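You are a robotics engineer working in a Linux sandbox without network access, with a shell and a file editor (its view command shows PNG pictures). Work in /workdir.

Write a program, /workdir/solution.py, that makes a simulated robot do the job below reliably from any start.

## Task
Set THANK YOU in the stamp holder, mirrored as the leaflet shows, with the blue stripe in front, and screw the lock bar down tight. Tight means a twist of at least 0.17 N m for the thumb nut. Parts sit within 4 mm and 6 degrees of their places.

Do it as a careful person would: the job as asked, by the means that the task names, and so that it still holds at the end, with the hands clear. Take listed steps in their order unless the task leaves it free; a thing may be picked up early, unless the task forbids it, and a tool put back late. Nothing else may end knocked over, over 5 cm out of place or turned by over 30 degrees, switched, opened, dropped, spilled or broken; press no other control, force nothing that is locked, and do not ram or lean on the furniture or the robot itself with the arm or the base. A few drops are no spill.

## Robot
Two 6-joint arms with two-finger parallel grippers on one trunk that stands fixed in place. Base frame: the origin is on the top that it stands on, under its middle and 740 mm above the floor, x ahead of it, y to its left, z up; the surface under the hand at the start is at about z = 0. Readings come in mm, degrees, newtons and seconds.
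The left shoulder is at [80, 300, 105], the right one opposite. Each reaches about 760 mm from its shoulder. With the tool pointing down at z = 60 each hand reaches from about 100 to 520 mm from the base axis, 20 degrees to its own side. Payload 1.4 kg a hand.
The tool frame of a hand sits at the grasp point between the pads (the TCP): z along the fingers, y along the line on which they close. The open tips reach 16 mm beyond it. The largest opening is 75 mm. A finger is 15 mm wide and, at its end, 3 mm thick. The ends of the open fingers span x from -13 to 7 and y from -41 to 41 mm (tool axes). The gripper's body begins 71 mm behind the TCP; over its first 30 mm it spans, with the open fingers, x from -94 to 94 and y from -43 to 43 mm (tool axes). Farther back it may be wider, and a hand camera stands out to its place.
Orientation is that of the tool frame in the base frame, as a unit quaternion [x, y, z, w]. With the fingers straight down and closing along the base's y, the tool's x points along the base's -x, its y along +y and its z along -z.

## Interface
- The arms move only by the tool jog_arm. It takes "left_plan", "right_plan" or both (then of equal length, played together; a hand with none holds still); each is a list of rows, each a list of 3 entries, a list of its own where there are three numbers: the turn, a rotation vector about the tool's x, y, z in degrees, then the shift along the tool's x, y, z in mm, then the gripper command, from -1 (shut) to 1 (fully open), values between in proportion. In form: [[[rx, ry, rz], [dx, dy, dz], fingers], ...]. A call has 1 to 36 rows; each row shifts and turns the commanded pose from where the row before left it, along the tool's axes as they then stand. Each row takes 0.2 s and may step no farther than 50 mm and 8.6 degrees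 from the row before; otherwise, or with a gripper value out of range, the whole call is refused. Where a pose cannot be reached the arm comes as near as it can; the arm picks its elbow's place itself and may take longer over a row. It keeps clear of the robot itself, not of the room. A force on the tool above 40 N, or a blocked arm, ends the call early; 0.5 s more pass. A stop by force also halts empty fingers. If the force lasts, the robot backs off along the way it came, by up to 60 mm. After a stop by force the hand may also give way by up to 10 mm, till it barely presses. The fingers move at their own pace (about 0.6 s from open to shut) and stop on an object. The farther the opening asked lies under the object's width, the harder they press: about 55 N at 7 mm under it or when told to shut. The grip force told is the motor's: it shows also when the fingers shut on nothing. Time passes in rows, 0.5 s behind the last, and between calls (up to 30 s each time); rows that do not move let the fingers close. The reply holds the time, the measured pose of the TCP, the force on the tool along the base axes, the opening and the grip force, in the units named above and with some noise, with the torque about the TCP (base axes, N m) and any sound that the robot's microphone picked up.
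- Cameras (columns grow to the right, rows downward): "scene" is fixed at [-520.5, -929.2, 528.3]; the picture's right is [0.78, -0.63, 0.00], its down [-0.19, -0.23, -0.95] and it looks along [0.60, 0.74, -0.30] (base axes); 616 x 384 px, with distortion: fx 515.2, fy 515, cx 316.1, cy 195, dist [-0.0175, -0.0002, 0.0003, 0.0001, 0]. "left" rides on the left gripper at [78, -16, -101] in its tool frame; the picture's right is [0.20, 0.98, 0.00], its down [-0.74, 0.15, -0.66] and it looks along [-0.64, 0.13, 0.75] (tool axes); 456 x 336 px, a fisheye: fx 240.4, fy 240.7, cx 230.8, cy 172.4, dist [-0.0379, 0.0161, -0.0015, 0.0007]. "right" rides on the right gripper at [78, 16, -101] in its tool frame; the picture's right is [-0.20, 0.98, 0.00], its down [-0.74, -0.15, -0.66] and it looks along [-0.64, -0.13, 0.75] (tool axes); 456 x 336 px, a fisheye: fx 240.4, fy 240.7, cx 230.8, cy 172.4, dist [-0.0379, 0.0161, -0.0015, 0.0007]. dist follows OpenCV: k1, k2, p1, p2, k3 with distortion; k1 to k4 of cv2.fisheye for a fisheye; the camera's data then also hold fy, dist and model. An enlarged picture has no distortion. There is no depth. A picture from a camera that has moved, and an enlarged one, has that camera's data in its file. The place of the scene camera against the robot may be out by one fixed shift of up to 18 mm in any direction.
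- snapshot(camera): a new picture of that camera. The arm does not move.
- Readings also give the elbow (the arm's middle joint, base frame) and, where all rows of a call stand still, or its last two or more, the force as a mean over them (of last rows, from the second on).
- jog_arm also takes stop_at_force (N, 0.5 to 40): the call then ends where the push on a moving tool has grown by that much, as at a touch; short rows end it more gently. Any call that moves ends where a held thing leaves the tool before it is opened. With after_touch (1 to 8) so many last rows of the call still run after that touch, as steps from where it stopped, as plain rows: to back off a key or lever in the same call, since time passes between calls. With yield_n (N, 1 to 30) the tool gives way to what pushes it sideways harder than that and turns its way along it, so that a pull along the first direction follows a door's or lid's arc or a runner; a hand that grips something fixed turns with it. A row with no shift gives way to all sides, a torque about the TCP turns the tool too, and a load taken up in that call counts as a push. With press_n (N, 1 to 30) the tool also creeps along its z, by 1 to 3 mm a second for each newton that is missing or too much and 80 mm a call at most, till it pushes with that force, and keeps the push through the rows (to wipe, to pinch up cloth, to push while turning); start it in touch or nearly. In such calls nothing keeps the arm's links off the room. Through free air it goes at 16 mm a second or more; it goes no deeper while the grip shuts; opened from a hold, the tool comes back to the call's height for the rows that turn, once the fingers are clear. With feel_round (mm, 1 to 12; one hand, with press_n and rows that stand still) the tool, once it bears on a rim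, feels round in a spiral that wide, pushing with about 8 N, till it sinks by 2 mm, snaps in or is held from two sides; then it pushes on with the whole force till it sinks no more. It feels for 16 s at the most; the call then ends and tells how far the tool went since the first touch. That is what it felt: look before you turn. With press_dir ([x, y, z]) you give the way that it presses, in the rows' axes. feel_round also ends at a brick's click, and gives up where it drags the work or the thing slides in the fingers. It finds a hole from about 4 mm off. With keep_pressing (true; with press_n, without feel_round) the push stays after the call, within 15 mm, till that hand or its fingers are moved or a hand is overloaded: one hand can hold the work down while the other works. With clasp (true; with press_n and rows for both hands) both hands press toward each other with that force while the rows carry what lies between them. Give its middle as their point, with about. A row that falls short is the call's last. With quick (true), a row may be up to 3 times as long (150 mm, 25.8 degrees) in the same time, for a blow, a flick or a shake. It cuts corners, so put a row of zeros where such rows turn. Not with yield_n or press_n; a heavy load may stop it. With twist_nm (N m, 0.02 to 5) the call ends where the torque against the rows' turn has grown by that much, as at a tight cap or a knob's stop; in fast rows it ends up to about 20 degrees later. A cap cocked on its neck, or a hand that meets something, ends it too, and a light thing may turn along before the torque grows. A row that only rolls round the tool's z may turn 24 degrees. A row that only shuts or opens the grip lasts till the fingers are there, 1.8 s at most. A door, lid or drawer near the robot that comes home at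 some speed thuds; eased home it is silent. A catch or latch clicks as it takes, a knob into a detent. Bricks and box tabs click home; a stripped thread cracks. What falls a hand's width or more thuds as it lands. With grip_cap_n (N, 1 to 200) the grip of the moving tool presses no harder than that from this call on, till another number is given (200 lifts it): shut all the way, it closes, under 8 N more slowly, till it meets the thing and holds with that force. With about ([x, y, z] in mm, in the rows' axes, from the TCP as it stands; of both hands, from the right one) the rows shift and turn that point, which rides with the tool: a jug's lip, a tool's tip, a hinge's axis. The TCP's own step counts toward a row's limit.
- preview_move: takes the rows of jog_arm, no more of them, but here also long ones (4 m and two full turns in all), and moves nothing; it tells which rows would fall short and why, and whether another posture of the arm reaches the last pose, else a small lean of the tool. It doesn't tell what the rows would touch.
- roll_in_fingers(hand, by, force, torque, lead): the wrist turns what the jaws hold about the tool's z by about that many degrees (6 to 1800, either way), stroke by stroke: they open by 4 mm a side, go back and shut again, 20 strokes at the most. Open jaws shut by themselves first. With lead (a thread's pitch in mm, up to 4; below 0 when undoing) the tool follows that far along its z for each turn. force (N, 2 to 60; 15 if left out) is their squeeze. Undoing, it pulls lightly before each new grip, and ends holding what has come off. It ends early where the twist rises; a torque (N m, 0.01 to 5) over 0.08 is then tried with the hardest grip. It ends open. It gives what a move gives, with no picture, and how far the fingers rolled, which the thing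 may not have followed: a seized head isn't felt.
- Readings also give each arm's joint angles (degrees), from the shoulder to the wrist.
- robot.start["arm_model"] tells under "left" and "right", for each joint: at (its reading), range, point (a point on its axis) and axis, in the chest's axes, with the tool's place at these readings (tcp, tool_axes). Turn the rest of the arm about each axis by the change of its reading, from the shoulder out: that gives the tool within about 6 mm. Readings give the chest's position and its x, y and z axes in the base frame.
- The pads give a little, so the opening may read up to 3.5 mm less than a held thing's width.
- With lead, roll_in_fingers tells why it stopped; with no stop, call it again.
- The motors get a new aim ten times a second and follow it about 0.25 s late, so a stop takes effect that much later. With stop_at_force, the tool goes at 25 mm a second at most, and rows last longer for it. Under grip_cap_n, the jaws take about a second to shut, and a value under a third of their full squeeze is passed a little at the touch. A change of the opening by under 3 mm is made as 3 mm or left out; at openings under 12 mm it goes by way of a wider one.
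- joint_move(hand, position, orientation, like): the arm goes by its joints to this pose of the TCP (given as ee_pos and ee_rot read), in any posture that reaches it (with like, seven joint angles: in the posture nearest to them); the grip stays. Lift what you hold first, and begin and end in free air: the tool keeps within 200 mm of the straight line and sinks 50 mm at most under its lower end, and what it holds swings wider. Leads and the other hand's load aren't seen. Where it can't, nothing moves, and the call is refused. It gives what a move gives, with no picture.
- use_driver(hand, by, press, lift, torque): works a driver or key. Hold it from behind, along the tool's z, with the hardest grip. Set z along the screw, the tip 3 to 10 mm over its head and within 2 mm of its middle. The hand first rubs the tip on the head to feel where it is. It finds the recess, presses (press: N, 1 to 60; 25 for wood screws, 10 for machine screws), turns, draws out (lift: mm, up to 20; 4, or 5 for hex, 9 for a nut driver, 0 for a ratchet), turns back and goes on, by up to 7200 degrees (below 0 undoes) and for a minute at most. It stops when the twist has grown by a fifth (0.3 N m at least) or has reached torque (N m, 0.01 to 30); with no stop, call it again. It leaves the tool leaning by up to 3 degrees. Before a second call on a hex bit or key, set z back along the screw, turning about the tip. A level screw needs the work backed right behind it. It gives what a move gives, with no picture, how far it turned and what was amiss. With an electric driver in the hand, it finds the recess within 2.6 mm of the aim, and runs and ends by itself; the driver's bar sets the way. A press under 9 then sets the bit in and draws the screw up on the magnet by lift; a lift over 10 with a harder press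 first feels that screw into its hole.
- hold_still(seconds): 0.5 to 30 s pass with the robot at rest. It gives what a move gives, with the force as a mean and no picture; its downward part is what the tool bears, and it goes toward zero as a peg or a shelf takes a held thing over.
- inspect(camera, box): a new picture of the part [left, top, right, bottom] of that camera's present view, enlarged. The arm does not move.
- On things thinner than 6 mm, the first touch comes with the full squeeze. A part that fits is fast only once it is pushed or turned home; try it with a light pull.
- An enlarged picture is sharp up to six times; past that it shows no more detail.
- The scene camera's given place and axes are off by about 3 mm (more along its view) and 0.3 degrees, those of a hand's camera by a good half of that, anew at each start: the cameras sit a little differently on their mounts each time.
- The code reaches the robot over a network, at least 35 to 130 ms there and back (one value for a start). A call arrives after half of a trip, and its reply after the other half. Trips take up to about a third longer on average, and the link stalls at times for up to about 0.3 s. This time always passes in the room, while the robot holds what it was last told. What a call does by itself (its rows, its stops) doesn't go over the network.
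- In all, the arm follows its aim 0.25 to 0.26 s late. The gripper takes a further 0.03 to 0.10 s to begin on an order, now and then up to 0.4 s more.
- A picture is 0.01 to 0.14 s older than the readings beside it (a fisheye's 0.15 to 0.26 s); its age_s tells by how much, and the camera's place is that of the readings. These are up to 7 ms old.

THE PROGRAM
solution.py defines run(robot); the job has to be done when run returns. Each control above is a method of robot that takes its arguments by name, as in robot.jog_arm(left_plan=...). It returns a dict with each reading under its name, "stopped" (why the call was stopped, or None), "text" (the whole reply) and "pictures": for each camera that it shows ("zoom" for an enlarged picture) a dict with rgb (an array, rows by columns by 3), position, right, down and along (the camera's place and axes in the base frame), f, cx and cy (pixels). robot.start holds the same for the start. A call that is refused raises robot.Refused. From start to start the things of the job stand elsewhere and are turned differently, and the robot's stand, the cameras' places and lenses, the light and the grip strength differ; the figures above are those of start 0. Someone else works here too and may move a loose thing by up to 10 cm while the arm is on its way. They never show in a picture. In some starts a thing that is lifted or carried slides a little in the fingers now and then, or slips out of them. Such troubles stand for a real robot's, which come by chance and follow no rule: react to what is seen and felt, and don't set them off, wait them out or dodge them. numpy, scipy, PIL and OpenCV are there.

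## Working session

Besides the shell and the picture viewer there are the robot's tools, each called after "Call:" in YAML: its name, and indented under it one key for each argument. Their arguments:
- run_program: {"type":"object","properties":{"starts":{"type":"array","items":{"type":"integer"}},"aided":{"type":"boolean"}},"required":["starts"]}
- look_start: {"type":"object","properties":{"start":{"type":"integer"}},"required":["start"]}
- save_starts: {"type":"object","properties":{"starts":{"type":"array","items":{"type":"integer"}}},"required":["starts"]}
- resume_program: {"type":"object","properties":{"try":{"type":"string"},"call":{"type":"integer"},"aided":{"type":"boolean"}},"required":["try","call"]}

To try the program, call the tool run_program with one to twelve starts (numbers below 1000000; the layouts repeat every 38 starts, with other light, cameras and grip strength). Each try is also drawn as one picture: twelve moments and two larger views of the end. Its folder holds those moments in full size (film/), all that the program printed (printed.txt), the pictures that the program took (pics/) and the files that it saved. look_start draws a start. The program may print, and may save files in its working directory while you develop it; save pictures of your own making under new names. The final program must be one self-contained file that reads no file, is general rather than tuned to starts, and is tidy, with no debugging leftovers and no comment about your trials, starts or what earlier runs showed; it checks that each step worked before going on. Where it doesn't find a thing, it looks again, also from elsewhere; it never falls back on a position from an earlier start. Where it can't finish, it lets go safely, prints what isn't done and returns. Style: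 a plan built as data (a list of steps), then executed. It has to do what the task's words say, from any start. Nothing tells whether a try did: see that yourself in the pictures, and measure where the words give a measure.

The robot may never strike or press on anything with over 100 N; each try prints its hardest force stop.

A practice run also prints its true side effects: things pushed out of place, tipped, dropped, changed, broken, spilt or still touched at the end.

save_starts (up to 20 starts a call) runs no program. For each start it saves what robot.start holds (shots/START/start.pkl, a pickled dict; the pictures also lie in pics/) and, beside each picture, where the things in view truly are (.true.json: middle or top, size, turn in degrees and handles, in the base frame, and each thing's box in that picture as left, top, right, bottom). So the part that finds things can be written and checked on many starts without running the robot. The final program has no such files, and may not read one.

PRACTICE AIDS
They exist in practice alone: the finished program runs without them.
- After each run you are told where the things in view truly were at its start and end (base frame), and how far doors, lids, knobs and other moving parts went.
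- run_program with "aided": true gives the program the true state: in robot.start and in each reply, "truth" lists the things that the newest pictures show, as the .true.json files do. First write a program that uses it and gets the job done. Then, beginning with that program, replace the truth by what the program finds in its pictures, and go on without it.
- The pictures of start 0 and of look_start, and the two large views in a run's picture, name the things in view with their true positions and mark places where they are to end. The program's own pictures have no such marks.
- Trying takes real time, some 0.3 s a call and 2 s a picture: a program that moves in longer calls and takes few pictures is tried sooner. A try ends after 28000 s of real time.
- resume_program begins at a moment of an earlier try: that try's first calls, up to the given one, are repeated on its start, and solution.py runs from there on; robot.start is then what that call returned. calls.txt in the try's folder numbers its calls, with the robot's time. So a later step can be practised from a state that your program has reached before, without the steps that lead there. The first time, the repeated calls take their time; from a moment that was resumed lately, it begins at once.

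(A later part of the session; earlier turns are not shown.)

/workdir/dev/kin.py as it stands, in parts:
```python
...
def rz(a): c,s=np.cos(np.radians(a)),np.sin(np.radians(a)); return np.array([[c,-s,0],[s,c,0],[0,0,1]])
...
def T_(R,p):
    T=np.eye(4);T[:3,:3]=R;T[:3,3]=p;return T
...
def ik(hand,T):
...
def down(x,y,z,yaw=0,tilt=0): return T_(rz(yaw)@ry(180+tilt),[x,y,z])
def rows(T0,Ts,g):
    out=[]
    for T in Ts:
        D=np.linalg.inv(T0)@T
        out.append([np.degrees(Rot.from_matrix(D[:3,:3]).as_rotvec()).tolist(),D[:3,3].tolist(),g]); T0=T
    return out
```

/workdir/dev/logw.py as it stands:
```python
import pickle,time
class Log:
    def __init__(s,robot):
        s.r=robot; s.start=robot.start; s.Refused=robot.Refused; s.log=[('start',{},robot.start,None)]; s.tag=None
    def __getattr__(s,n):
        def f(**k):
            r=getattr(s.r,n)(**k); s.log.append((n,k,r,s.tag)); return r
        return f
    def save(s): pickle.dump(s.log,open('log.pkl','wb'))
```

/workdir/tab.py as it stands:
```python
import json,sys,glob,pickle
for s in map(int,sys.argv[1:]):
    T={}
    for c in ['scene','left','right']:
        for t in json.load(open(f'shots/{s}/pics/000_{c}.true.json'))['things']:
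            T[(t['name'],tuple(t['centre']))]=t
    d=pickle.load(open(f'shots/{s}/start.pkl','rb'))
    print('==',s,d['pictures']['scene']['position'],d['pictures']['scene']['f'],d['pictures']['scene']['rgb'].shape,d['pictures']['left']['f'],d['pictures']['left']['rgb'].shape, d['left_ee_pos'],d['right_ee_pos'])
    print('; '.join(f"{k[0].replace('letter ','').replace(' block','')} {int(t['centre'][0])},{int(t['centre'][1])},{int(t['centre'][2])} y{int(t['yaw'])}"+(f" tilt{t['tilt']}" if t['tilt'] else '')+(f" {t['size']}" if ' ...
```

Call:
run_program:
  starts: [9]

```text
start 9: the program ran to its end; ended at 29 s after 36 calls; force stops 0; side effects: none; picture: runs/006_start9/film.png
truly, at the start (base frame, mm): stamp holder middle [261.0, 19.0, 21.0], turned -97.0 degrees; letter t block middle [416.0, -83.0, 17.0], turned -168.0 degrees; letter h block middle [111.0, 135.0, 17.0], turned -26.0 degrees; letter a block middle [225.0, -119.0, 17.0], turned 112.0 degrees; letter n block middle [408.0, 246.0, 17.0], turned -119.0 degrees; letter k block middle [338.0, 182.0, 17.0], turned 64.0 degrees; heart block middle [292.0, 154.0, 17.0], turned -97.0 degrees; letter y block middle [404.0, -142.0, 17.0], turned -178.0 degrees; letter o block middle [43.0, -104.0, 17.0], turned 117.0 degrees; letter u block middle [254.0, 196.0, 17.0], turned 127.0 degrees; heart block middle [109.0, 51.0, 17.0], turned -7.0 degrees; lock bar middle [391.0, 30.0, 6.0], turned 57.0 degrees; thumb nut middle [356.0, -221.0, 7.0], turned 26.0 degrees; thumb nut middle [123.0, -119.0, 7.0], turned -177.0 degrees; lantern post middle [385.0, -333.0, 80.0], turned 90.0 degrees; letter v block middle [275.0, 315.0, 17.0], turned -89.0 degrees
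truly, at the end (base frame, mm): stamp holder middle [261.0, 19.0, 21.0], turned -97.0 degrees; letter t block middle [416.0, -83.0, 17.0], turned -168.0 degrees; letter h block middle [111.0, 135.0, 17.0], turned -26.0 degrees; letter a block middle [225.0, -119.0, 17.0], turned 112.0 degrees; letter n block middle [408.0, 246.0, 17.0], turned -119.0 degrees; letter k block middle [338.0, 182.0, 17.0], turned 64.0 degrees; heart block middle [292.0, 154.0, 17.0], turned -97.0 degrees; letter y block middle [404.0, -142.0, 17.0], turned -178.0 degrees; letter o block middle [43.0, -104.0, 17.0], turned 117.0 degrees; letter u block middle [254.0, 196.0, 17.0], turned 127.0 degrees; heart block middle [109.0, 51.0, 17.0], turned -7.0 degrees; lock bar middle [391.0, 30.0, 6.0], turned 57.0 degrees; thumb nut middle [356.0, -221.0, 7.0], turned 26.0 degrees; thumb nut middle [123.0, -119.0, 7.0], turned -177.0 degrees; lantern post middle [385.0, -333.0, 80.0], turned 90.0 degrees; letter e block middle [275.0, -195.0, 17.0], turned -87.0 degrees
 1.99] [ 1.83  1.91 -1.87  1.76  1.9   1.93] [0.0, -1.1, 0.5]
[ 0.8  0.8 -0.8  0.8  0.8  0.8] [ 1.33  1.84 -1.57  1.41  1.5   1.77] [ 1.43  1.81 -1.57  1.36  1.6   1.83] [0.7, -1.6, 0.6]
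[ 0.4  0.4 -0.4  0.4  0.4  0.4] [ 1.06  1.83 -1.53  1.24  1.32  1.38] [ 1.03  1.81 -1.47  1.26  1.3   1.33] [0.7, -0.8, -1.1]
[0. 0. 0. 0. 0. 0.] [ 0.73  1.8  -1.04  0.95  0.95  1.16] [ 0.73  1.71 -0.97  0.86  0.9   1.13] [1.4, -2.6, 0.2]
[-0.4 -0.4  0.4 -0.4 -0.4 -0.4] [ 0.13  1.24 -0.45  0.32  0.25  0.79] [ 0.13  1.41 -0.57  0.46  0.3   0.73] [0.7, -2.1, 0.6]
[-0.8 -0.8  0.8 -0.8 -0.8 -0.8] [-0.11  0.86 -0.    0.01 -0.13  0.3 ] [-0.07  0.81  0.03 -0.04 -0.1   0.23] [2.2, -2.4, 1.3]
[-1.2 -1.2  1.2 -1.2 -1.2 -1.2] [-0.49  0.26  0.87 -0.7  -0.4  -0.3 ] [-0.47  0.31  0.83 -0.74 -0.4  -0.27] [2.2, -1.0, 0.7]
[-1.6 -1.6  1.6 -1.6 -1.6 -1.6] [-1.04 -0.21  0.98 -1.04 -0.9  -0.62] [-1.07 -0.19  1.03 -1.04 -0.9  -0.57] [1.8, -2.4, 1.4]
[-2. -2.  2. -2. -2. -2.] [-1.49 -0.4   1.38 -1.32 -1.26 -1.19] [-1.47 -0.49  1.43 -1.44 -1.3  -1.17] [1.7, -2.3, 1.0]
[-2.4 -2.4  2.4 -2.4 -2.4 -2.4] [-1.82 -1.03  1.99 -1.73 -1.54 -1.39] [-1.87 -0.99  1.93 -1.74 -1.6  -1.37] [0.7, -1.8, 0.5]
[-2.8 -2.8  2.8 -2.8 -2.8 -2.8] [-2.19 -1.35  2.21 -2.16 -2.03 -1.75] [-2.17 -1.29  2.23 -2.14 -1.9  -1.77] [1.9, -1.5, 0.6]
[-3.2 -3.2  3.2 -3.2 -3.2 -3.2] [-2.42 -1.86  2.64 -2.5  -2.32 -2.2 ] [-2.37 -1.89  2.63 -2.44 -2.3  -2.17] [1.3, -1.4, 0.2]
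[-2.8 -2.8  2.8 -2.8 -2.8 -2.8] [-2.48 -1.83  2.63 -2.57 -2.42 -2.25] [-2.47 -1.89  2.73 -2.64 -2.4  -2.27] [1.5, -1.6, 0.4]
[-2.4 -2.4  2.4 -2.4 -2.4 -2.4] [-2.25 -1.9   2.74 -2.57 -2.32 -2.14] [-2.27 -1.79  2.73 -2.54 -2.4  -2.17] [0.7, -0.9, -0.9]
[-2. -2.  2. -2. -2. -2.] [-2.09 -1.73  2.55 -2.38 -2.27 -2.23] [-2.07 -1.79  2.63 -2.44 -2.3  -2.17] [-0.6, 0.1, -1.2]
[-1.6 -1.6  1.6 -1.6 -1.6 -1.6] [-2.08 -1.74  2.57 -2.3  -2.33 -2.22] [-2.07 -1.79  2.63 -2.34 -2.3  -2.17] [-0.3, 1.2, -0.6]
[-1.2 -1.2  1.2 -1.2 -1.2 -1.2] [-1.71 -1.73  2.56 -2.24 -1.97 -2.19] [-1.67 -1.79  2.63 -2.34 -1.9  -2.17] [-0.6, 1.4, -1.0]
[-0.8 -0.8  0.8 -0.8 -0.8 -0.8] [-1.26 -1.76  2.16 -1.84 -1.54 -1.64] [-1.27 -1.69  2.13 -1.84 -1.5  -1.57] [-0.8, 1.7, -0.8]
[-0.4 -0.4  0.4 -0.4 -0.4 -0.4] [-1.06 -1.45  1.15 -1.18 -1.12 -1.21] [-0.97 -1.49  1.13 -1.14 -1.   -1.17] [-2.4, 3.1, -1.6]
[0. 0. 0. 0. 0. 0.] [-0.49 -1.35  1.06 -1.04 -0.66 -1.1 ] [-0.47 -1.39  1.13 -1.14 -0.6  -1.07] [0.1, 2.3, -0.6]
jm 28.0 [-0.45 -0.88  1.   -0.73 -0.57 -0.96]
jm 28.8 [-0.44 -0.91  0.95 -0.65 -0.57 -1.06]
```

```bash
cd /workdir; sed -n 1,24p runs/006_start9/printed.txt | cut -c1-200
```

```text
clock: 1.2
left_ee_pos: [277.7, 80.1, 97.4]
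left_ee_rot: [0.19, 0.982, 0.002, -0.014]
left_force: [1.6, -1.5, 0.8]
left_ft_torque: [0.0, -0.01, 0.0]
left_gripper_width: 75.0
left_grasp_force: 0.1
left_joint angles: [42.1, 18.7, 0.0, 89.3, 73.4, 89.4, 20.2]
left_elbow: [138.0, 230.1, 355.0]
right_ee_
[41.97 17.59 89.87 72.54 90.   21.97] [ 0.16  1.18 -0.66  0.98 -0.63 -1.75]
[0. 0. 0. 0. 0. 0.] [ 0.14  1.06 -0.52  0.69 -0.62 -0.85] [ 0.23  1.11 -0.57  0.66 -0.6  -0.87] [1.7, -1.2, 0.9]
[ 0.4  0.4 -0.4  0.4  0.4  0.4] [ 0.36  1.23 -0.7   0.94 -0.24 -0.51] [ 0.43  1.11 -0.57  0.76 -0.2  -0.47] [0.5, -1.6, 0.3]
[ 0.8  0.8 -0.8  0.8  0.8  0.8] [ 0.5   1.15 -0.58  0.89  0.16 -0.01] [ 0.53  1.11 -0.57  0.86  0.2   0.03] [0.1, 1.1, -0.1]
[ 1.2  1.2 -1.2  1.2  1.2  1.2] [ 0.57  1.11 -0.51  0.85  0.57  0.41] [ 0.53  1.21 -0.57  0.86  0.6   0.33] [1.1, 0.7, 0.2]
[ 1.6  1.6 -1.6  1.6  1.6  1.6] [ 1.23  1.25 -0.62  0.98  1.01  0.63] [ 1.23  1.21 -0.57  0.96  1.    0.63] [-0.7, 1.6, -0.9]
[ 2.  2. -2.  2.  2.  2.] [ 1.49  1.36 -1.47  1.4   1.34  1.11] [ 1.43  1.21 -1.27  1.26  1.3   1.03] [-1.3, 2.9, -0.4]
[ 2.4  2.4 -2.4  2.4  2.4  2.4] [ 1.82  1.32 -1.42  1.63  1.46  1.56] [ 1.83  1.31 -1.37  1.56  1.5   1.63] [-1.9, 1.3, -1.3]
[ 2.8  2.8 -2.8  2.8  2.8  2.8] [ 2.5   1.63 -1.53  1.74  2.08  1.91] [ 2.53  1.71 -1.57  1.76  2.2   1.93] [-0.5, 2.3, -0.6]
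[ 3.2  3.2 -3.2  3.2  3.2  3.2] [ 2.86  1.97 -1.82  1.93  2.6   2.51] [ 2.83  2.01 -1.77  1.86  2.6   2.53] [-1.7, 2.5, -1.1]
[ 2.8  2.8 -2.8  2.8  2.8  2.8] [ 2.81  1.98 -1.92  2.02  2.6   2.57] [ 2.83  2.01 -1.87  1.96  2.6   2.53] [-1.8, 2.1, -0.9]
[ 2.4  2.4 -2.4  2.4  2.4  2.4] [ 2.6   1.92 -1.92  2.01  2.52  2.48] [ 2.63  1.91 -1.87  1.96  2.5   2.53] [-1.0, 0.9, -0.2]
[ 2.  2. -2.  2.  2.  2.] [ 2.42  1.92 -1.91  1.92  2.43  2.3 ] [ 2.43  1.91 -1.87  1.86  2.5   2.43] [-1.3, -0.7, -0.5]
[ 1.6  1.6 -1.6  1.6  1.6  1.6] [ 1.89  1.88 -1.82  1.93  2.12  2.23] [ 1.93  1.91 -1.87  1.86  2.2   2.23] [-0.3, 0.0, -0.3]
```

```bash
cd /workdir; cat > dev/ex.py <<'E'
from kin import *
from logw import Log
np.set_printoptions(precision=2,suppress=True,linewidth=200)
CAM={'left':np.array([78,-16,-101.]),'right':np.array([78,16,-101.])}
def project(pic,P):
    P=np.atleast_2d(P)-pic['position']; x,y,z=P@pic['right'],P@pic['down'],P@pic['along']
    if pic.get('model')=='fisheye':
        r=np.hypot(x,y); t=np.arctan2(r,z); k=pic['dist']; d=t*(1+k[0]*t**2+k[1]*t**4+k[2]*t**6+k[3]*t**8)/np.maximum(r,1e-9)
        return np.c_[pic['f']*x*d+pic['cx'],pic['fy']*y*d+pic['cy']]
    return np.c_[pic['f']*x/z+pic['cx'],pic['f']*y/z+pic['cy']]
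class Arm:
    def __init__(s,robot,h):
        s.r=robot; s.h=h; s.C=None; s.g=1
    def jm(s,T):
        r=s.r.joint_move(hand=s.h,position=T[:3,3].tolist(),orientation=Rot.from_matrix(T[:3,:3]).as_quat().tolist()); s.C=T; s.last=r; return r
    def go(s,Ts,**k):
        r=s.r.jog_arm(**{s.h+'_plan':rows(s.C,Ts,s.g)},**k); s.C=Ts[-1]; s.last=r; return r
    def line(s,T,step=25,ang=8,**k):
        D=Rot.from_matrix(s.C[:3,:3].T@T[:3,:3]).as_rotvec(); d=T[:3,3]-s.C[:3,3]
        n=int(max(np.linalg.norm(d)/step,np.degrees(np.linalg.norm(D))/ang))+1
        Ts=[T_(s.C[:3,:3]@Rot.from_rotvec(D*i/n).as_matrix(),s.C[:3,3]+d*i/n) for i in range(1,n+1)]
        for i in range(0,n,36): r=s.go(Ts[i:i+36],**k)
        return r
    def zoom(s,P,half):
        pic=s.r.snapshot(camera=s.h)['pictures'][s.h]; u,v=project(pic,P)[0]
        b=[int(max(0,u-half)),int(max(0,v-half)),int(min(456,u+half)),int(min(336,v+half))]
        r=s.r.inspect(camera=s.h,box=b); print(b,r['text'],r['pictures']['zoom']['rgb'].shape); return r
E
cat > solution.py <<'E'
import sys; sys.path.insert(0,'/workdir/dev')
from ex import *
def run(robot):
    robot=Log(robot); a=Arm(robot,'left')
    a.jm(down(330,200,130,-20))
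    H=np.array([261,19,15.])
    for (x,y,z,yaw,t,half) in [(330,10,110,-7,0,130),(300,15,80,-7,0,150),(260,-40,110,-97,0,130),(300,-30,110,-50,0,130),(330,60,110,40,0,130),(225,24,75,-7,-25,150)]:
        T=down(x,y,z,yaw,t); print(ik('left',T)); a.line(T); robot.hold_still(seconds=.5); a.zoom(H,half)
    a.line(down(300,15,80,-7,0)); robot.hold_still(seconds=.5)
    a.zoom([270,92,30],45); a.zoom([252,-54,30],45); a.zoom([240,75,15],45)
    a.line(down(300,160,110,-7,0)); a.line(down(320,160,70,-7,0)); robot.hold_still(seconds=.5)
    a.zoom([292,154,20],45); a.zoom([338,182,20],45); a.zoom([254,196,20],45)
    robot.save()
E
```

```text
(no output)
```

Call:
run_program:
  starts: [9]

```text
start 9: the program ran to its end; ended at 29 s after 42 calls; force stops 0; side effects: none; picture: runs/007_start9/film.png
truly, at the start (base frame, mm): stamp holder middle [261.0, 19.0, 21.0], turned -97.0 degrees; letter t block middle [416.0, -83.0, 17.0], turned -168.0 degrees; letter h block middle [111.0, 135.0, 17.0], turned -26.0 degrees; letter a block middle [225.0, -119.0, 17.0], turned 112.0 degrees; letter n block middle [408.0, 246.0, 17.0], turned -119.0 degrees; letter k block middle [338.0, 182.0, 17.0], turned 64.0 degrees; heart block middle [292.0, 154.0, 17.0], turned -97.0 degrees; letter y block middle [404.0, -142.0, 17.0], turned -178.0 degrees; letter o block middle [43.0, -104.0, 17.0], turned 117.0 degrees; letter u block middle [254.0, 196.0, 17.0], turned 127.0 degrees; heart block middle [109.0, 51.0, 17.0], turned -7.0 degrees; lock bar middle [391.0, 30.0, 6.0], turned 57.0 degrees; thumb nut middle [356.0, -221.0, 7.0], turned 26.0 degrees; thumb nut middle [123.0, -119.0, 7.0], turned -177.0 degrees; lantern post middle [385.0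, -333.0, 80.0], turned 90.0 degrees; letter v block middle [275.0, 315.0, 17.0], turned -89.0 degrees
truly, at the end (base frame, mm): stamp holder middle [261.0, 19.0, 21.0], turned -97.0 degrees; letter t block middle [416.0, -83.0, 17.0], turned -168.0 degrees; letter h block middle [111.0, 135.0, 17.0], turned -26.0 degrees; letter a block middle [225.0, -119.0, 17.0], turned 112.0 degrees; letter k block middle [338.0, 182.0, 17.0], turned 64.0 degrees; heart block middle [292.0, 154.0, 17.0], turned -97.0 degrees; letter y block middle [404.0, -142.0, 17.0], turned -178.0 degrees; letter o block middle [43.0, -104.0, 17.0], turned 117.0 degrees; letter u block middle [254.0, 196.0, 17.0], turned 127.0 degrees; heart block middle [109.0, 51.0, 17.0], turned -7.0 degrees; lock bar middle [391.0, 30.0, 6.0], turned 57.0 degrees; thumb nut middle [356.0, -221.0, 7.0], turned 26.0 degrees; thumb nut middle [123.0, -119.0, 7.0], turned -177.0 degrees; lantern post middle [385.0, -333.0, 80.0], turned 90.0 degrees; letter e block middle [275.0, -195.0, 17.0], turned -87.0 degrees; letter v block middle [275.0, 315.0, 17.0], turned -89.0 degrees
[43.28 37.64 57.83 84.53 90.   36.28]
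[119, 0, 379, 147] 1.19 times; it has an f, cx and cy of its own (456, 456, 3)
[45.67 30.5  76.01 73.5  90.   38.67]
[87, 0, 387, 216] 0.99 times; it has an f, cx and cy of its own (456, 456, 3)
[ 63.1   37.45  58.15  84.4   90.   -33.9 ]
[108, 0, 368, 155] 1.20 times; it has an f, cx and cy of its own (456, 456, 3)
[53.59 44.99 45.32 89.69 90.    3.59]
[128, 0, 388, 139] 1.17 times; it has an f, cx and cy of its own (456, 456, 3)
[34.88 21.79 81.92 76.3  90.   74.88]
[131, 0, 391, 142] 1.17 times; it has an f, cx and cy of its own (456, 456, 3)
[ 63.67   4.06 111.66  49.91 110.68  54.03]
[79, 0, 379, 270] 0.99 times; it has an f, cx and cy of its own (456, 456, 3)
[295, 46, 385, 136] 3.19 times; it has an f, cx and cy of its own (456, 456, 3)
[87, 2, 177, 92] 2.69 times; it has an f, cx and cy of its own (456, 456, 3)
[277, 0, 367, 87] 2.79 times; it has an f, cx and cy of its own (456, 456, 3)
[182, 32, 272, 122] 4.04 times; it has an f, cx and cy of its own (456, 456, 3)
[213, 91, 303, 181] 4.70 times; it has an f, cx and cy of its own (456, 456, 3)
[253, 0, 343, 77] 3.30 times; it has an f, cx and cy of its own (456, 456, 3)
```

```bash
cd /workdir; cat > dev/sheet.py <<'E'
import cv2,sys,glob,numpy as np
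def sheet(ims,fn,cols=4,size=None):
    if size: ims=[cv2.resize(i,(int(i.shape[1]*size),int(i.shape[0]*size)),interpolation=cv2.INTER_AREA if size<1 else cv2.INTER_CUBIC) for i in ims]
    h=max(i.shape[0] for i in ims); w=max(i.shape[1] for i in ims)
    n=(len(ims)+cols-1)//cols; out=np.zeros((h*n,w*cols,3),np.uint8)
    for k,i in enumerate(ims):
        if i.ndim==2: i=cv2.cvtColor(i,cv2.COLOR_GRAY2BGR)
        out[k//cols*h:k//cols*h+i.shape[0],k%cols*w:k%cols*w+i.shape[1]]=i
    cv2.imwrite(fn,out)
if __name__=='__main__':
    fs=sys.argv[3:]; ims=[]
    for f in fs:
        i=cv2.imread(f); cv2.putText(i,f.split('/')[-1][:-4],(3,14),0,0.45,(0,0,255),1); ims.append(i)
    sheet(ims,sys.argv[1],int(sys.argv[2]))
E
python3 dev/sheet.py pics/a.png 4 runs/007_start9/pics/*zoom.png
```

```text
(no output)
```

View /workdir/pics/a.png

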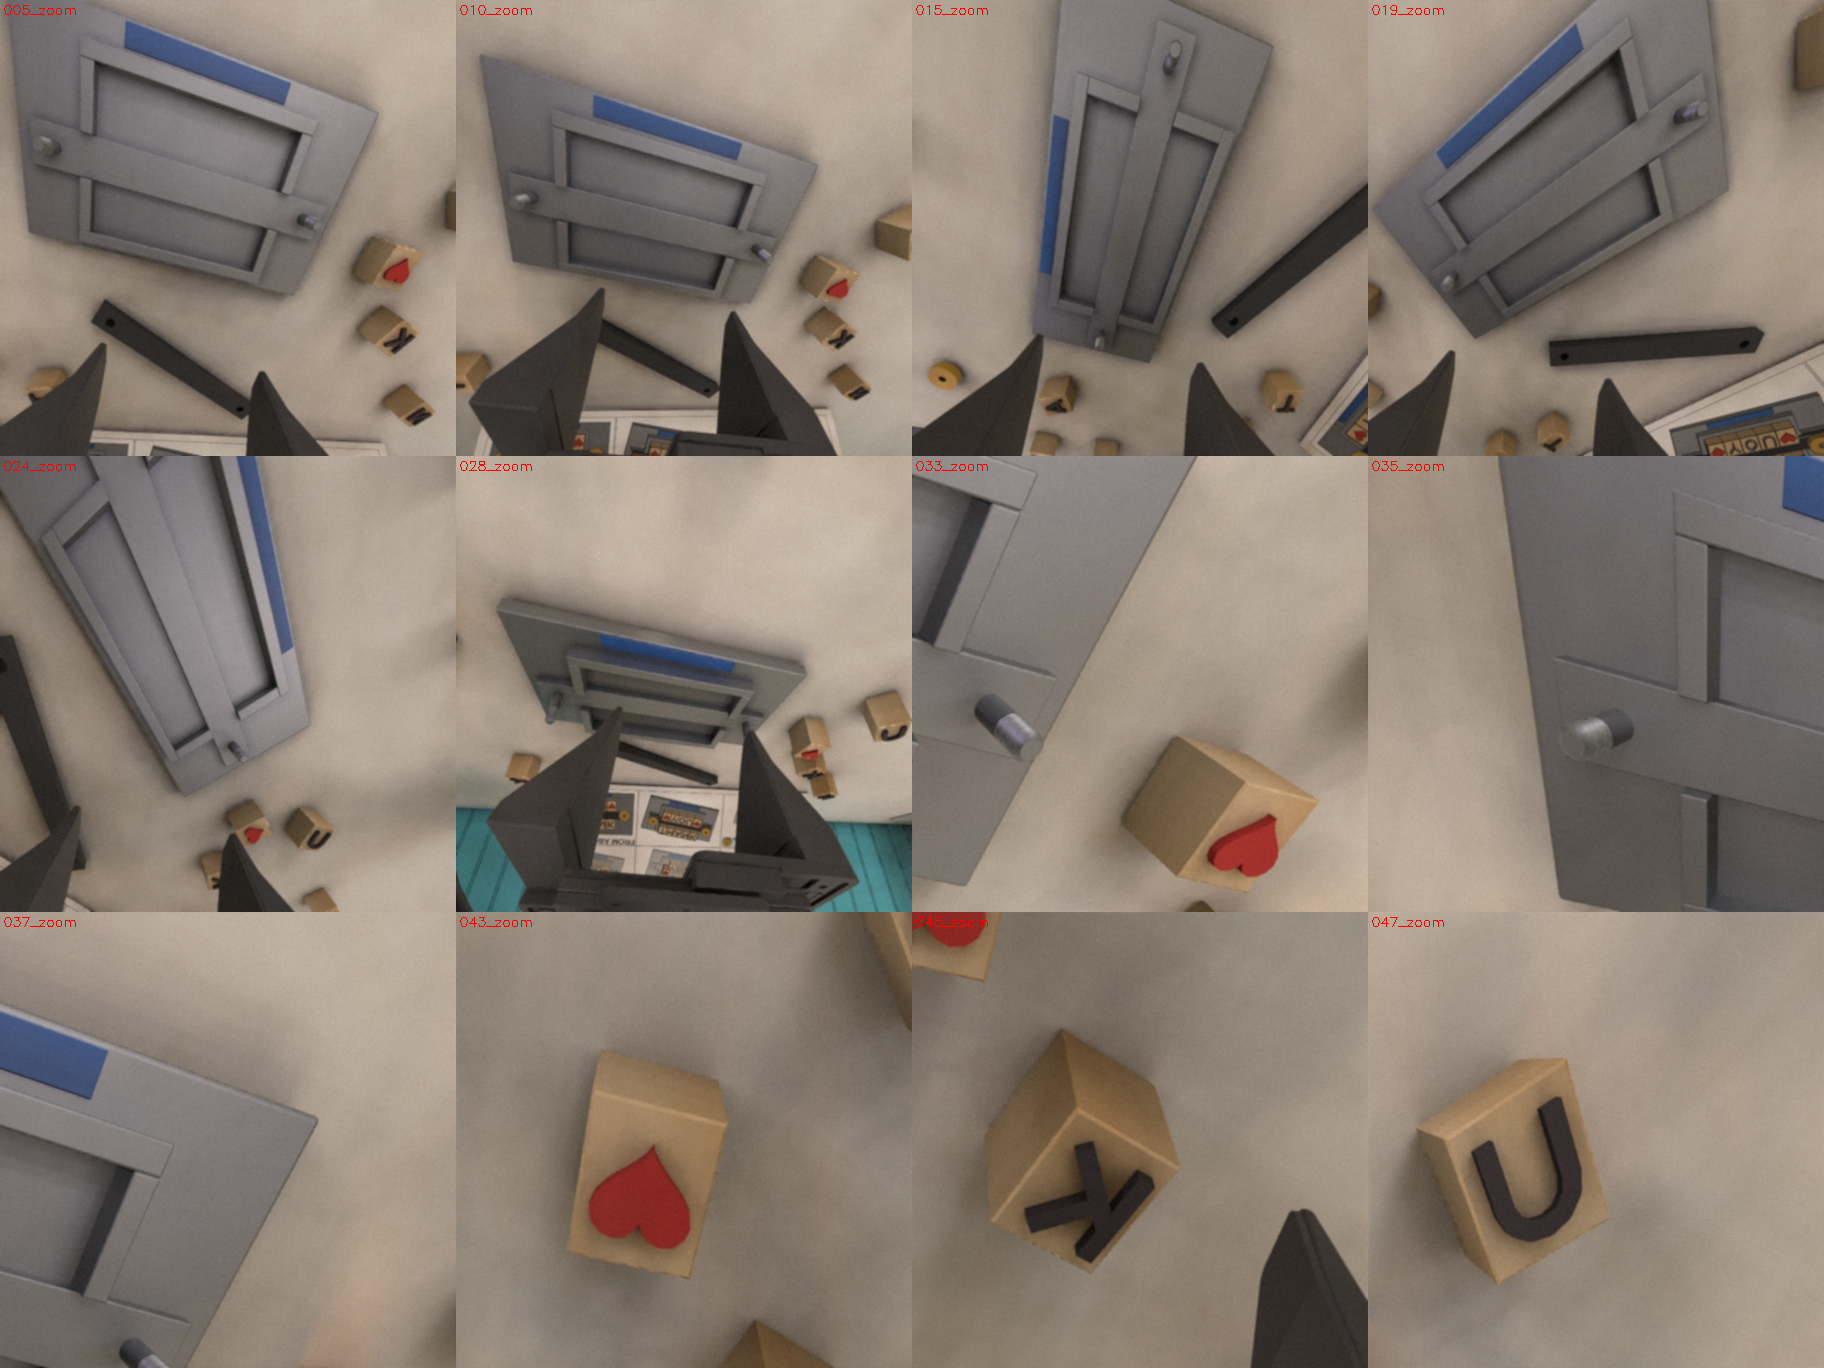

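```bash
cd /workdir; python3 - <<'E'
import cv2,numpy as np
ims=[]
for n in ['005','019']:
    i=cv2.imread(f'runs/007_start9/pics/{n}_zoom.png')[:350,:400]; i=cv2.resize(i,None,fx=2,fy=2,interpolation=cv2.INTER_CUBIC); ims.append(i)
i=cv2.imread(f'runs/007_start9/pics/028_zoom.png')[120:320,30:363]; i=cv2.resize(i,None,fx=2.4,fy=2.4,interpolation=cv2.INTER_CUBIC); ims.append(i)
i=cv2.imread(f'runs/007_start9/pics/015_zoom.png')[:350+20,:400]; i=cv2.resize(i,None,fx=2,fy=2,interpolation=cv2.INTER_CUBIC); ims.append(i)
import sys; sys.path.insert(0,'dev'); from sheet import sheet
ims=[np.clip((i.astype(float)-40)*1.6,0,255).astype(np.uint8) for i in ims]
sheet(ims,'pics/a.png',2)
print([i.shape for i in ims])
E
```

```text
[(700, 800, 3), (700, 800, 3), (480, 799, 3), (740, 800, 3)]
```

View /workdir/pics/a.png

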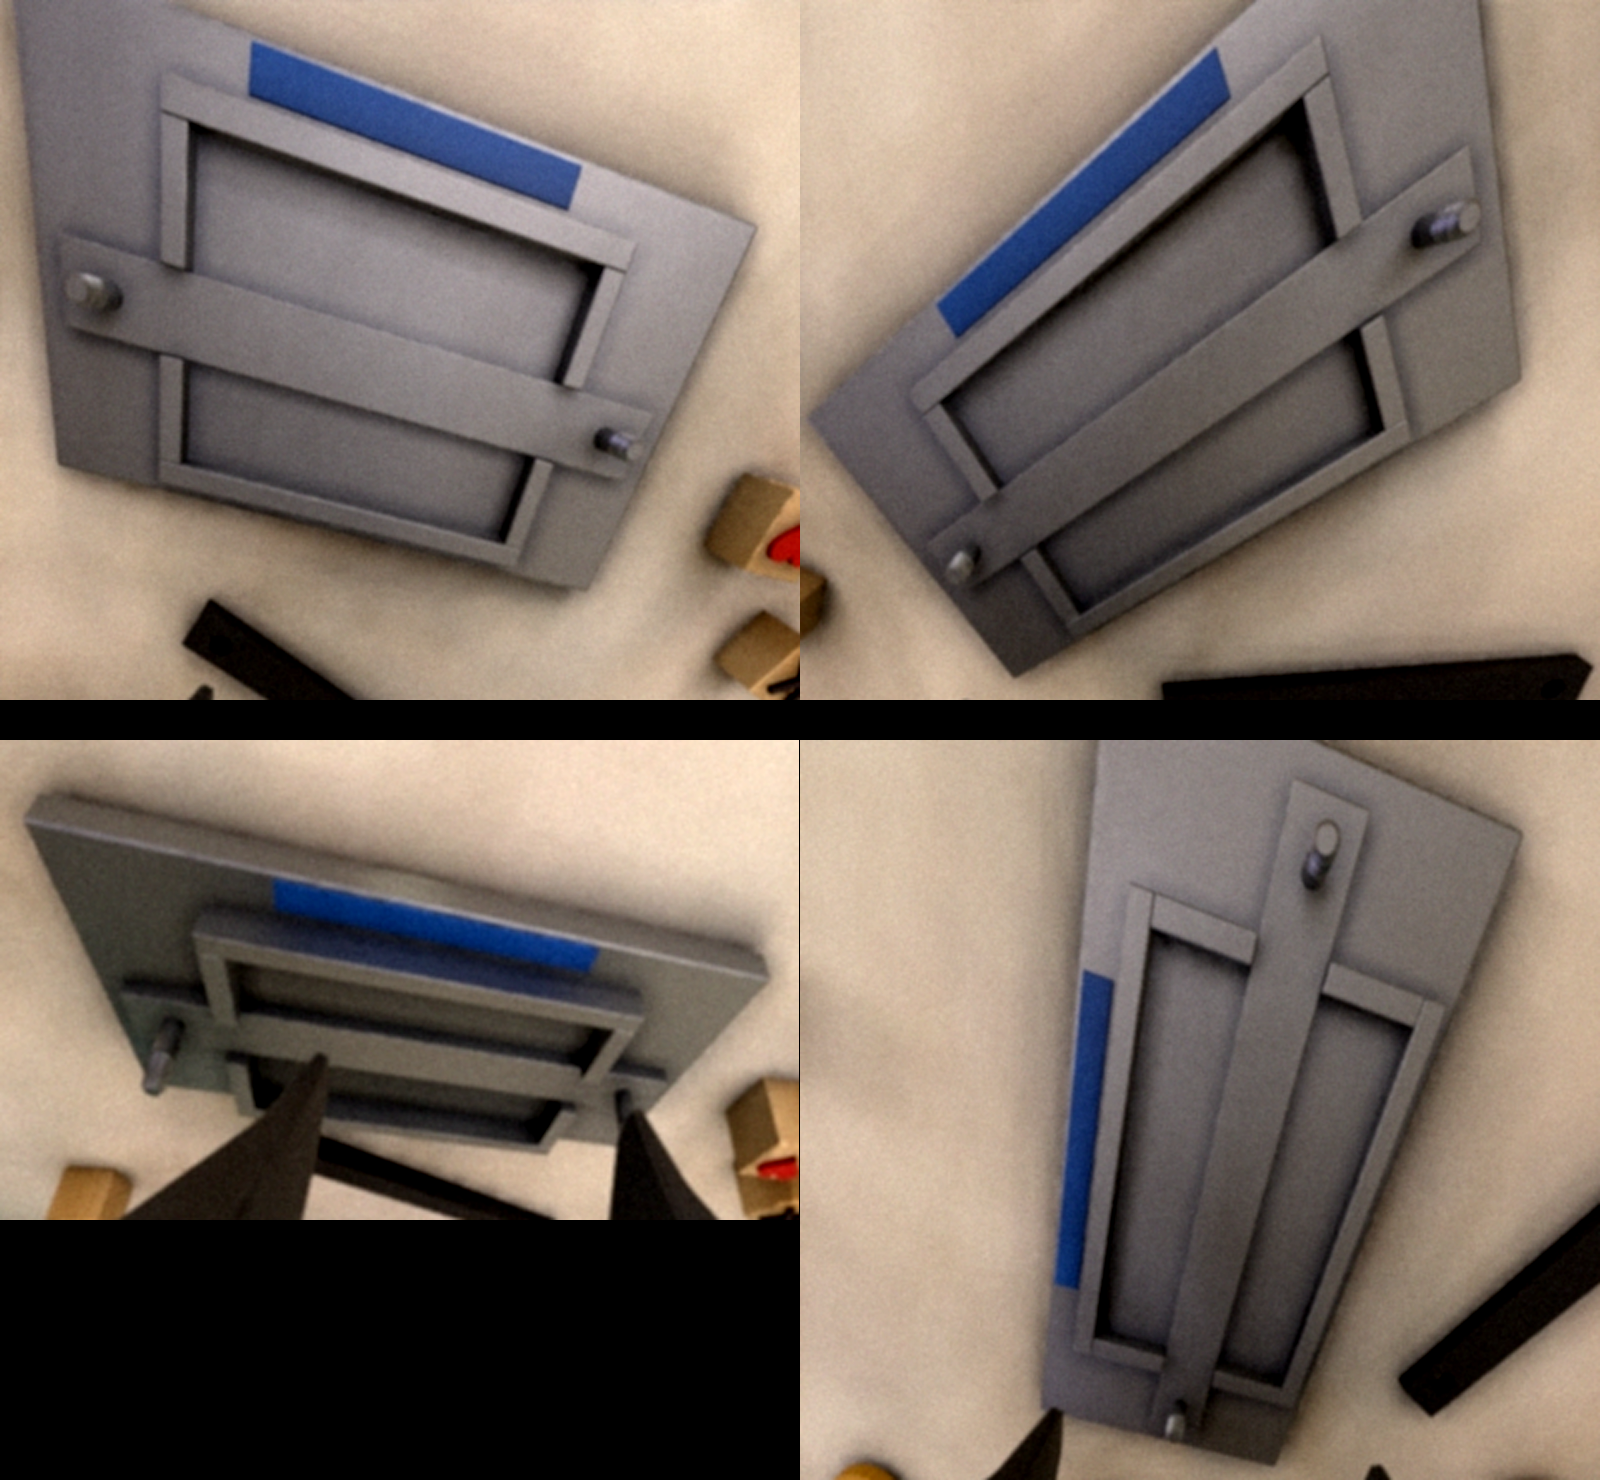

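```bash
cd /workdir; cat > dev/ba0.py <<'E'
import sys; sys.path.insert(0,'/workdir/dev')
from kin import *
import json
from scipy.optimize import least_squares
np.set_printoptions(precision=2,suppress=True,linewidth=200)
P0=dict(yf=-52,yb=45,zb=8,sx=35,s0=-51,s1=-43,wo=57,wi=52,wyo=40,wyi=35,zw=16,ry=10,rx=82,zr=13,st=73,zs=42)
O={'005':(0,0,2,0,0,"""-90,yf,zb 755 226;-90,yb,zb 587 589;90,yb,zb 58 464;sx,s0,zb 252 42;-sx,s0,zb 581 165;-sx,s1,zb 570 209;sx,s1,zb 249 93;wo,-wyo,zw 163 75;-wo,-wyo,zw 634 244;wi,-wyi,zw 189 120;-wi,-wyi,zw 604 265;wi,wyi,zw 183 462;-wi,wyi,zw 503 542;wo,wyo,zw 160 484;-wo,wyo,zw 517 565;wi,-ry,zw 187 270;-wi,-ry,zw 564 383;wi,ry,zw 184 360;-wi,ry,zw 534 458;rx,-ry,zr 62 235;rx,ry,zr 70 328;-rx,-ry,zr 653 413;-rx,ry,zr 622 478;st,0,zs 79 289;-st,0,zs 632 450"""),
'019':(800,0,2,0,0,"""90,yf,zb 810 416;90,yb,zb 1015 677;-90,yb,zb 1521 379;sx,s0,zb 938 304;-sx,s0,zb 1216 49;-sx,s1,zb 1230 96;sx,s1,zb 957 337;-wo,-wyo,zw 1321 37;wo,-wyo,zw 912 392;-wi,-wyi,zw 1304 93;wi,-wyi,zw 942 401;wi,wyi,zw 1082 613;-wi,wyi,zw 1382 431;-wo,wyo,zw 1411 441;wo,wyo,zw 1075 638;-rx,-ry,zr 1467 146;-st,0,zs 1469 215;st,0,zs 956 572"""),
'015':(800,740,2,0,0,"""90,yb,zb 1521 832;-90,yb,zb 1275 1465;-90,yf,zb 1042 1406;sx,s0,zb 1084 970;sx,s1,zb 1114 981;-sx,s0,zb 1056 1284;-sx,s1,zb 1077 1289;wo,-wyo,zw 1131 884;wi,-wyi,zw 1151 927;-wi,-wyi,zw 1094 1336;wi,wyi,zw 1413 1028;-wi,wyi,zw 1283 1387;wo,wyo,zw 1441 1005;rx,-ry,zr 1293 780;rx,ry,zr 1368 810;st,0,zs 1327 835;-st,0,zs 1174 1431"""),
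'028':(0,740,2.4,30,120,"""90,yf,zb 27 820;90,yf,0 40 797;-90,yf,zb 768 975;-90,yf,0 759 949;wo,-wyo,zw 194 934;-wo,-wyo,zw 643 1017;st,0,zs 151 1086;sx,s0,zb 276 879;-sx,s0,zb 599 949;wi,-ry,zw 236 1024;-wi,-ry,zw 580 1081""")}
H=T_(rz(-97),[261,19,0])
cams={k:json.load(open(f'/workdir/runs/007_start9/pics/{k}_zoom.json')) for k in O}
def res(x):
    P=dict(zip(P0,x)); out=[]
    for i,(k,(ox,oy,sc,cx,cy,txt)) in enumerate(O.items()):
        c=cams[k]; d=x[len(P0)+6*i:][:6]; R=Rot.from_rotvec(np.radians(d[:3])).as_matrix()@np.array([c['right'],c['down'],c['along']]).T; p=c['position']+d[3:]
        for it in txt.split(';'):
            e,u,v=it.split(); X=H[:3,:3]@np.array(eval(e,P.copy()))+H[:3,3]; Y=R.T@(X-p)
            out+=[c['f']*Y[0]/Y[2]+c['cx']-((int(u)-ox+.5)/sc-.5+cx),c['f']*Y[1]/Y[2]+c['cy']-((int(v)-oy+.5)/sc-.5+cy)]
    return np.array(out)
r=least_squares(res,np.r_[list(P0.values()),np.zeros(24)],loss='soft_l1')
print({k:round(float(v),2) for k,v in zip(P0,r.x)}); print(r.x[len(P0):].reshape(-1,6)); print(np.std(r.fun),abs(r.fun).max()); print(cams['005'])
E
python3 dev/ba0.py
```

```text
{'yf': -53.34, 'yb': 43.84, 'zb': 11.59, 'sx': 40.39, 's0': -51.57, 's1': -43.99, 'wo': 59.05, 'wi': 53.14, 'wyo': 41.31, 'wyi': 35.83, 'zw': 15.21, 'ry': 9.34, 'rx': 84.07, 'zr': 12.63, 'st': 79.38, 'zs': 19.38}
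[[   3.67    3.08    2.13    7.02   -0.48    4.13]
 [   2.73    1.8     1.92    0.92    7.26    4.52]
 [ 181.25  -26.02    4.75    0.34  -55.67 -405.8 ]
 [   5.48    9.32    2.18   19.08    2.71    8.81]]
2.2494580277803187 17.283262317831287
{'position': [248.2, 6.9, 214.7], 'right': [-0.0692, 0.9975, -0.0187], 'down': [0.7467, 0.0643, 0.6621], 'along': [0.6616, 0.0318, -0.7492], 'f': 286.6, 'cx': 185.2, 'cy': 400.2, 'age_s': 0.247}
```

```bash
cd /workdir; sed -i "s/X=H\[:3,:3\]@np.array(eval(e,P.copy()))/X=H[:3,:3]@(np.array(eval(e,P.copy()))*[-1 if k=='015' else 1,1,1])/" dev/ba0.py; python3 dev/ba0.py
```

```text
{'yf': -52.04, 'yb': 44.57, 'zb': 9.53, 'sx': 40.29, 's0': -50.86, 's1': -43.33, 'wo': 57.05, 'wi': 51.26, 'wyo': 39.76, 'wyi': 34.3, 'zw': 20.0, 'ry': 9.08, 'rx': 82.71, 'zr': 13.56, 'st': 71.71, 'zs': 36.78}
[[ 3.22  2.46  2.16  5.18  1.49  1.85]
 [ 3.1   2.29  1.98  3.5   5.75  2.56]
 [ 3.82  1.75  2.31  5.94  9.58  3.37]
 [ 4.14  2.99  2.23  6.49  6.04 -2.33]]
0.6364660231868285 1.9325591549633145
{'position': [248.2, 6.9, 214.7], 'right': [-0.0692, 0.9975, -0.0187], 'down': [0.7467, 0.0643, 0.6621], 'along': [0.6616, 0.0318, -0.7492], 'f': 286.6, 'cx': 185.2, 'cy': 400.2, 'age_s': 0.247}
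```

```bash
cd /workdir
cat > dev/vis.py <<'E'
import numpy as np, cv2
from scipy.spatial.transform import Rotation as Rot
from kin import *
def inv(T):
    return T_(T[:3,:3].T,-T[:3,:3].T@T[:3,3])
def ap(T,P): return np.asarray(P,float)@T[:3,:3].T+T[:3,3]
def twist(d): return T_(Rot.from_rotvec(np.radians(d[:3])).as_matrix(),d[3:6])
def untw(T): return np.r_[np.degrees(Rot.from_matrix(T[:3,:3]).as_rotvec()),T[:3,3]]
class View:
    def __init__(s,pic):
        s.rgb=pic['rgb']; s.f,s.cx,s.cy=pic['f'],pic['cx'],pic['cy']
        s.read=T_(Rot.from_matrix(np.array([pic['right'],pic['down'],pic['along']]).T).as_matrix(),pic['position'])
        s.h,s.w=s.rgb.shape[:2]
        s.log=np.log(cv2.GaussianBlur(s.rgb.astype(np.float32),(0,0),0.7)+8)
    def px(s,X): return X[...,:2]/np.maximum(X[...,2:],1e-3)*s.f+[s.cx,s.cy]
    def sample(s,img,uv):
        sh=uv.shape[:-1]; uv=uv.reshape(-1,sh[-1],2).astype(np.float32)
        return cv2.remap(img,uv,None,cv2.INTER_CUBIC,borderMode=cv2.BORDER_REPLICATE).reshape(sh+img.shape[2:])
def hidden(P,eye,boxes):
    """boxes: (T, lo, hi)"""
    out=np.zeros(len(P),bool)
    for T,lo,hi in boxes:
        Ti=inv(T); a=ap(Ti,P); d=ap(Ti,eye)-a; d=np.where(abs(d)<1e-9,1e-9,d)
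        t0,t1=(np.array(lo)-a)/d,(np.array(hi)-a)/d
        out|=np.maximum(np.minimum(t0,t1).max(1),0)<np.minimum(np.maximum(t0,t1).min(1),1)
    return out
def seg(a,b,step=3,trim=1.5):
    a,b=np.array(a,float),np.array(b,float); L=np.linalg.norm(b-a); d=(b-a)/L; n=max(2,int(L/step))
    return a+np.linspace(trim,L-trim,n)[:,None]*d,np.tile(d,(n,1))
E
python3 - <<'E'
import sys; sys.path.insert(0,'/workdir/dev')
import cv2,numpy as np
from sheet import sheet
ims=[]
for n in ['005','019','024','033']:
    i=cv2.imread(f'/workdir/runs/007_start9/pics/{n}_zoom.png'); L=np.log(cv2.GaussianBlur(i.astype(np.float32),(0,0),.7)+8)
    c=L[...,2]-L[...,0]
    ims.append(np.clip((c+.2)*500,0,255).astype(np.uint8))
for n in ['005','019','024','033']:
    i=cv2.imread(f'/workdir/runs/007_start9/pics/{n}_zoom.png'); L=np.log(cv2.GaussianBlur(i.astype(np.float32),(0,0),.7)+8).mean(2)
    g=np.hypot(cv2.Sobel(L,-1,1,0),cv2.Sobel(L,-1,0,1))/8
    ims.append(np.clip(g*3000,0,255).astype(np.uint8))
sheet(ims,'/workdir/pics/a.png',4)
E
```

```text
(no output)
```

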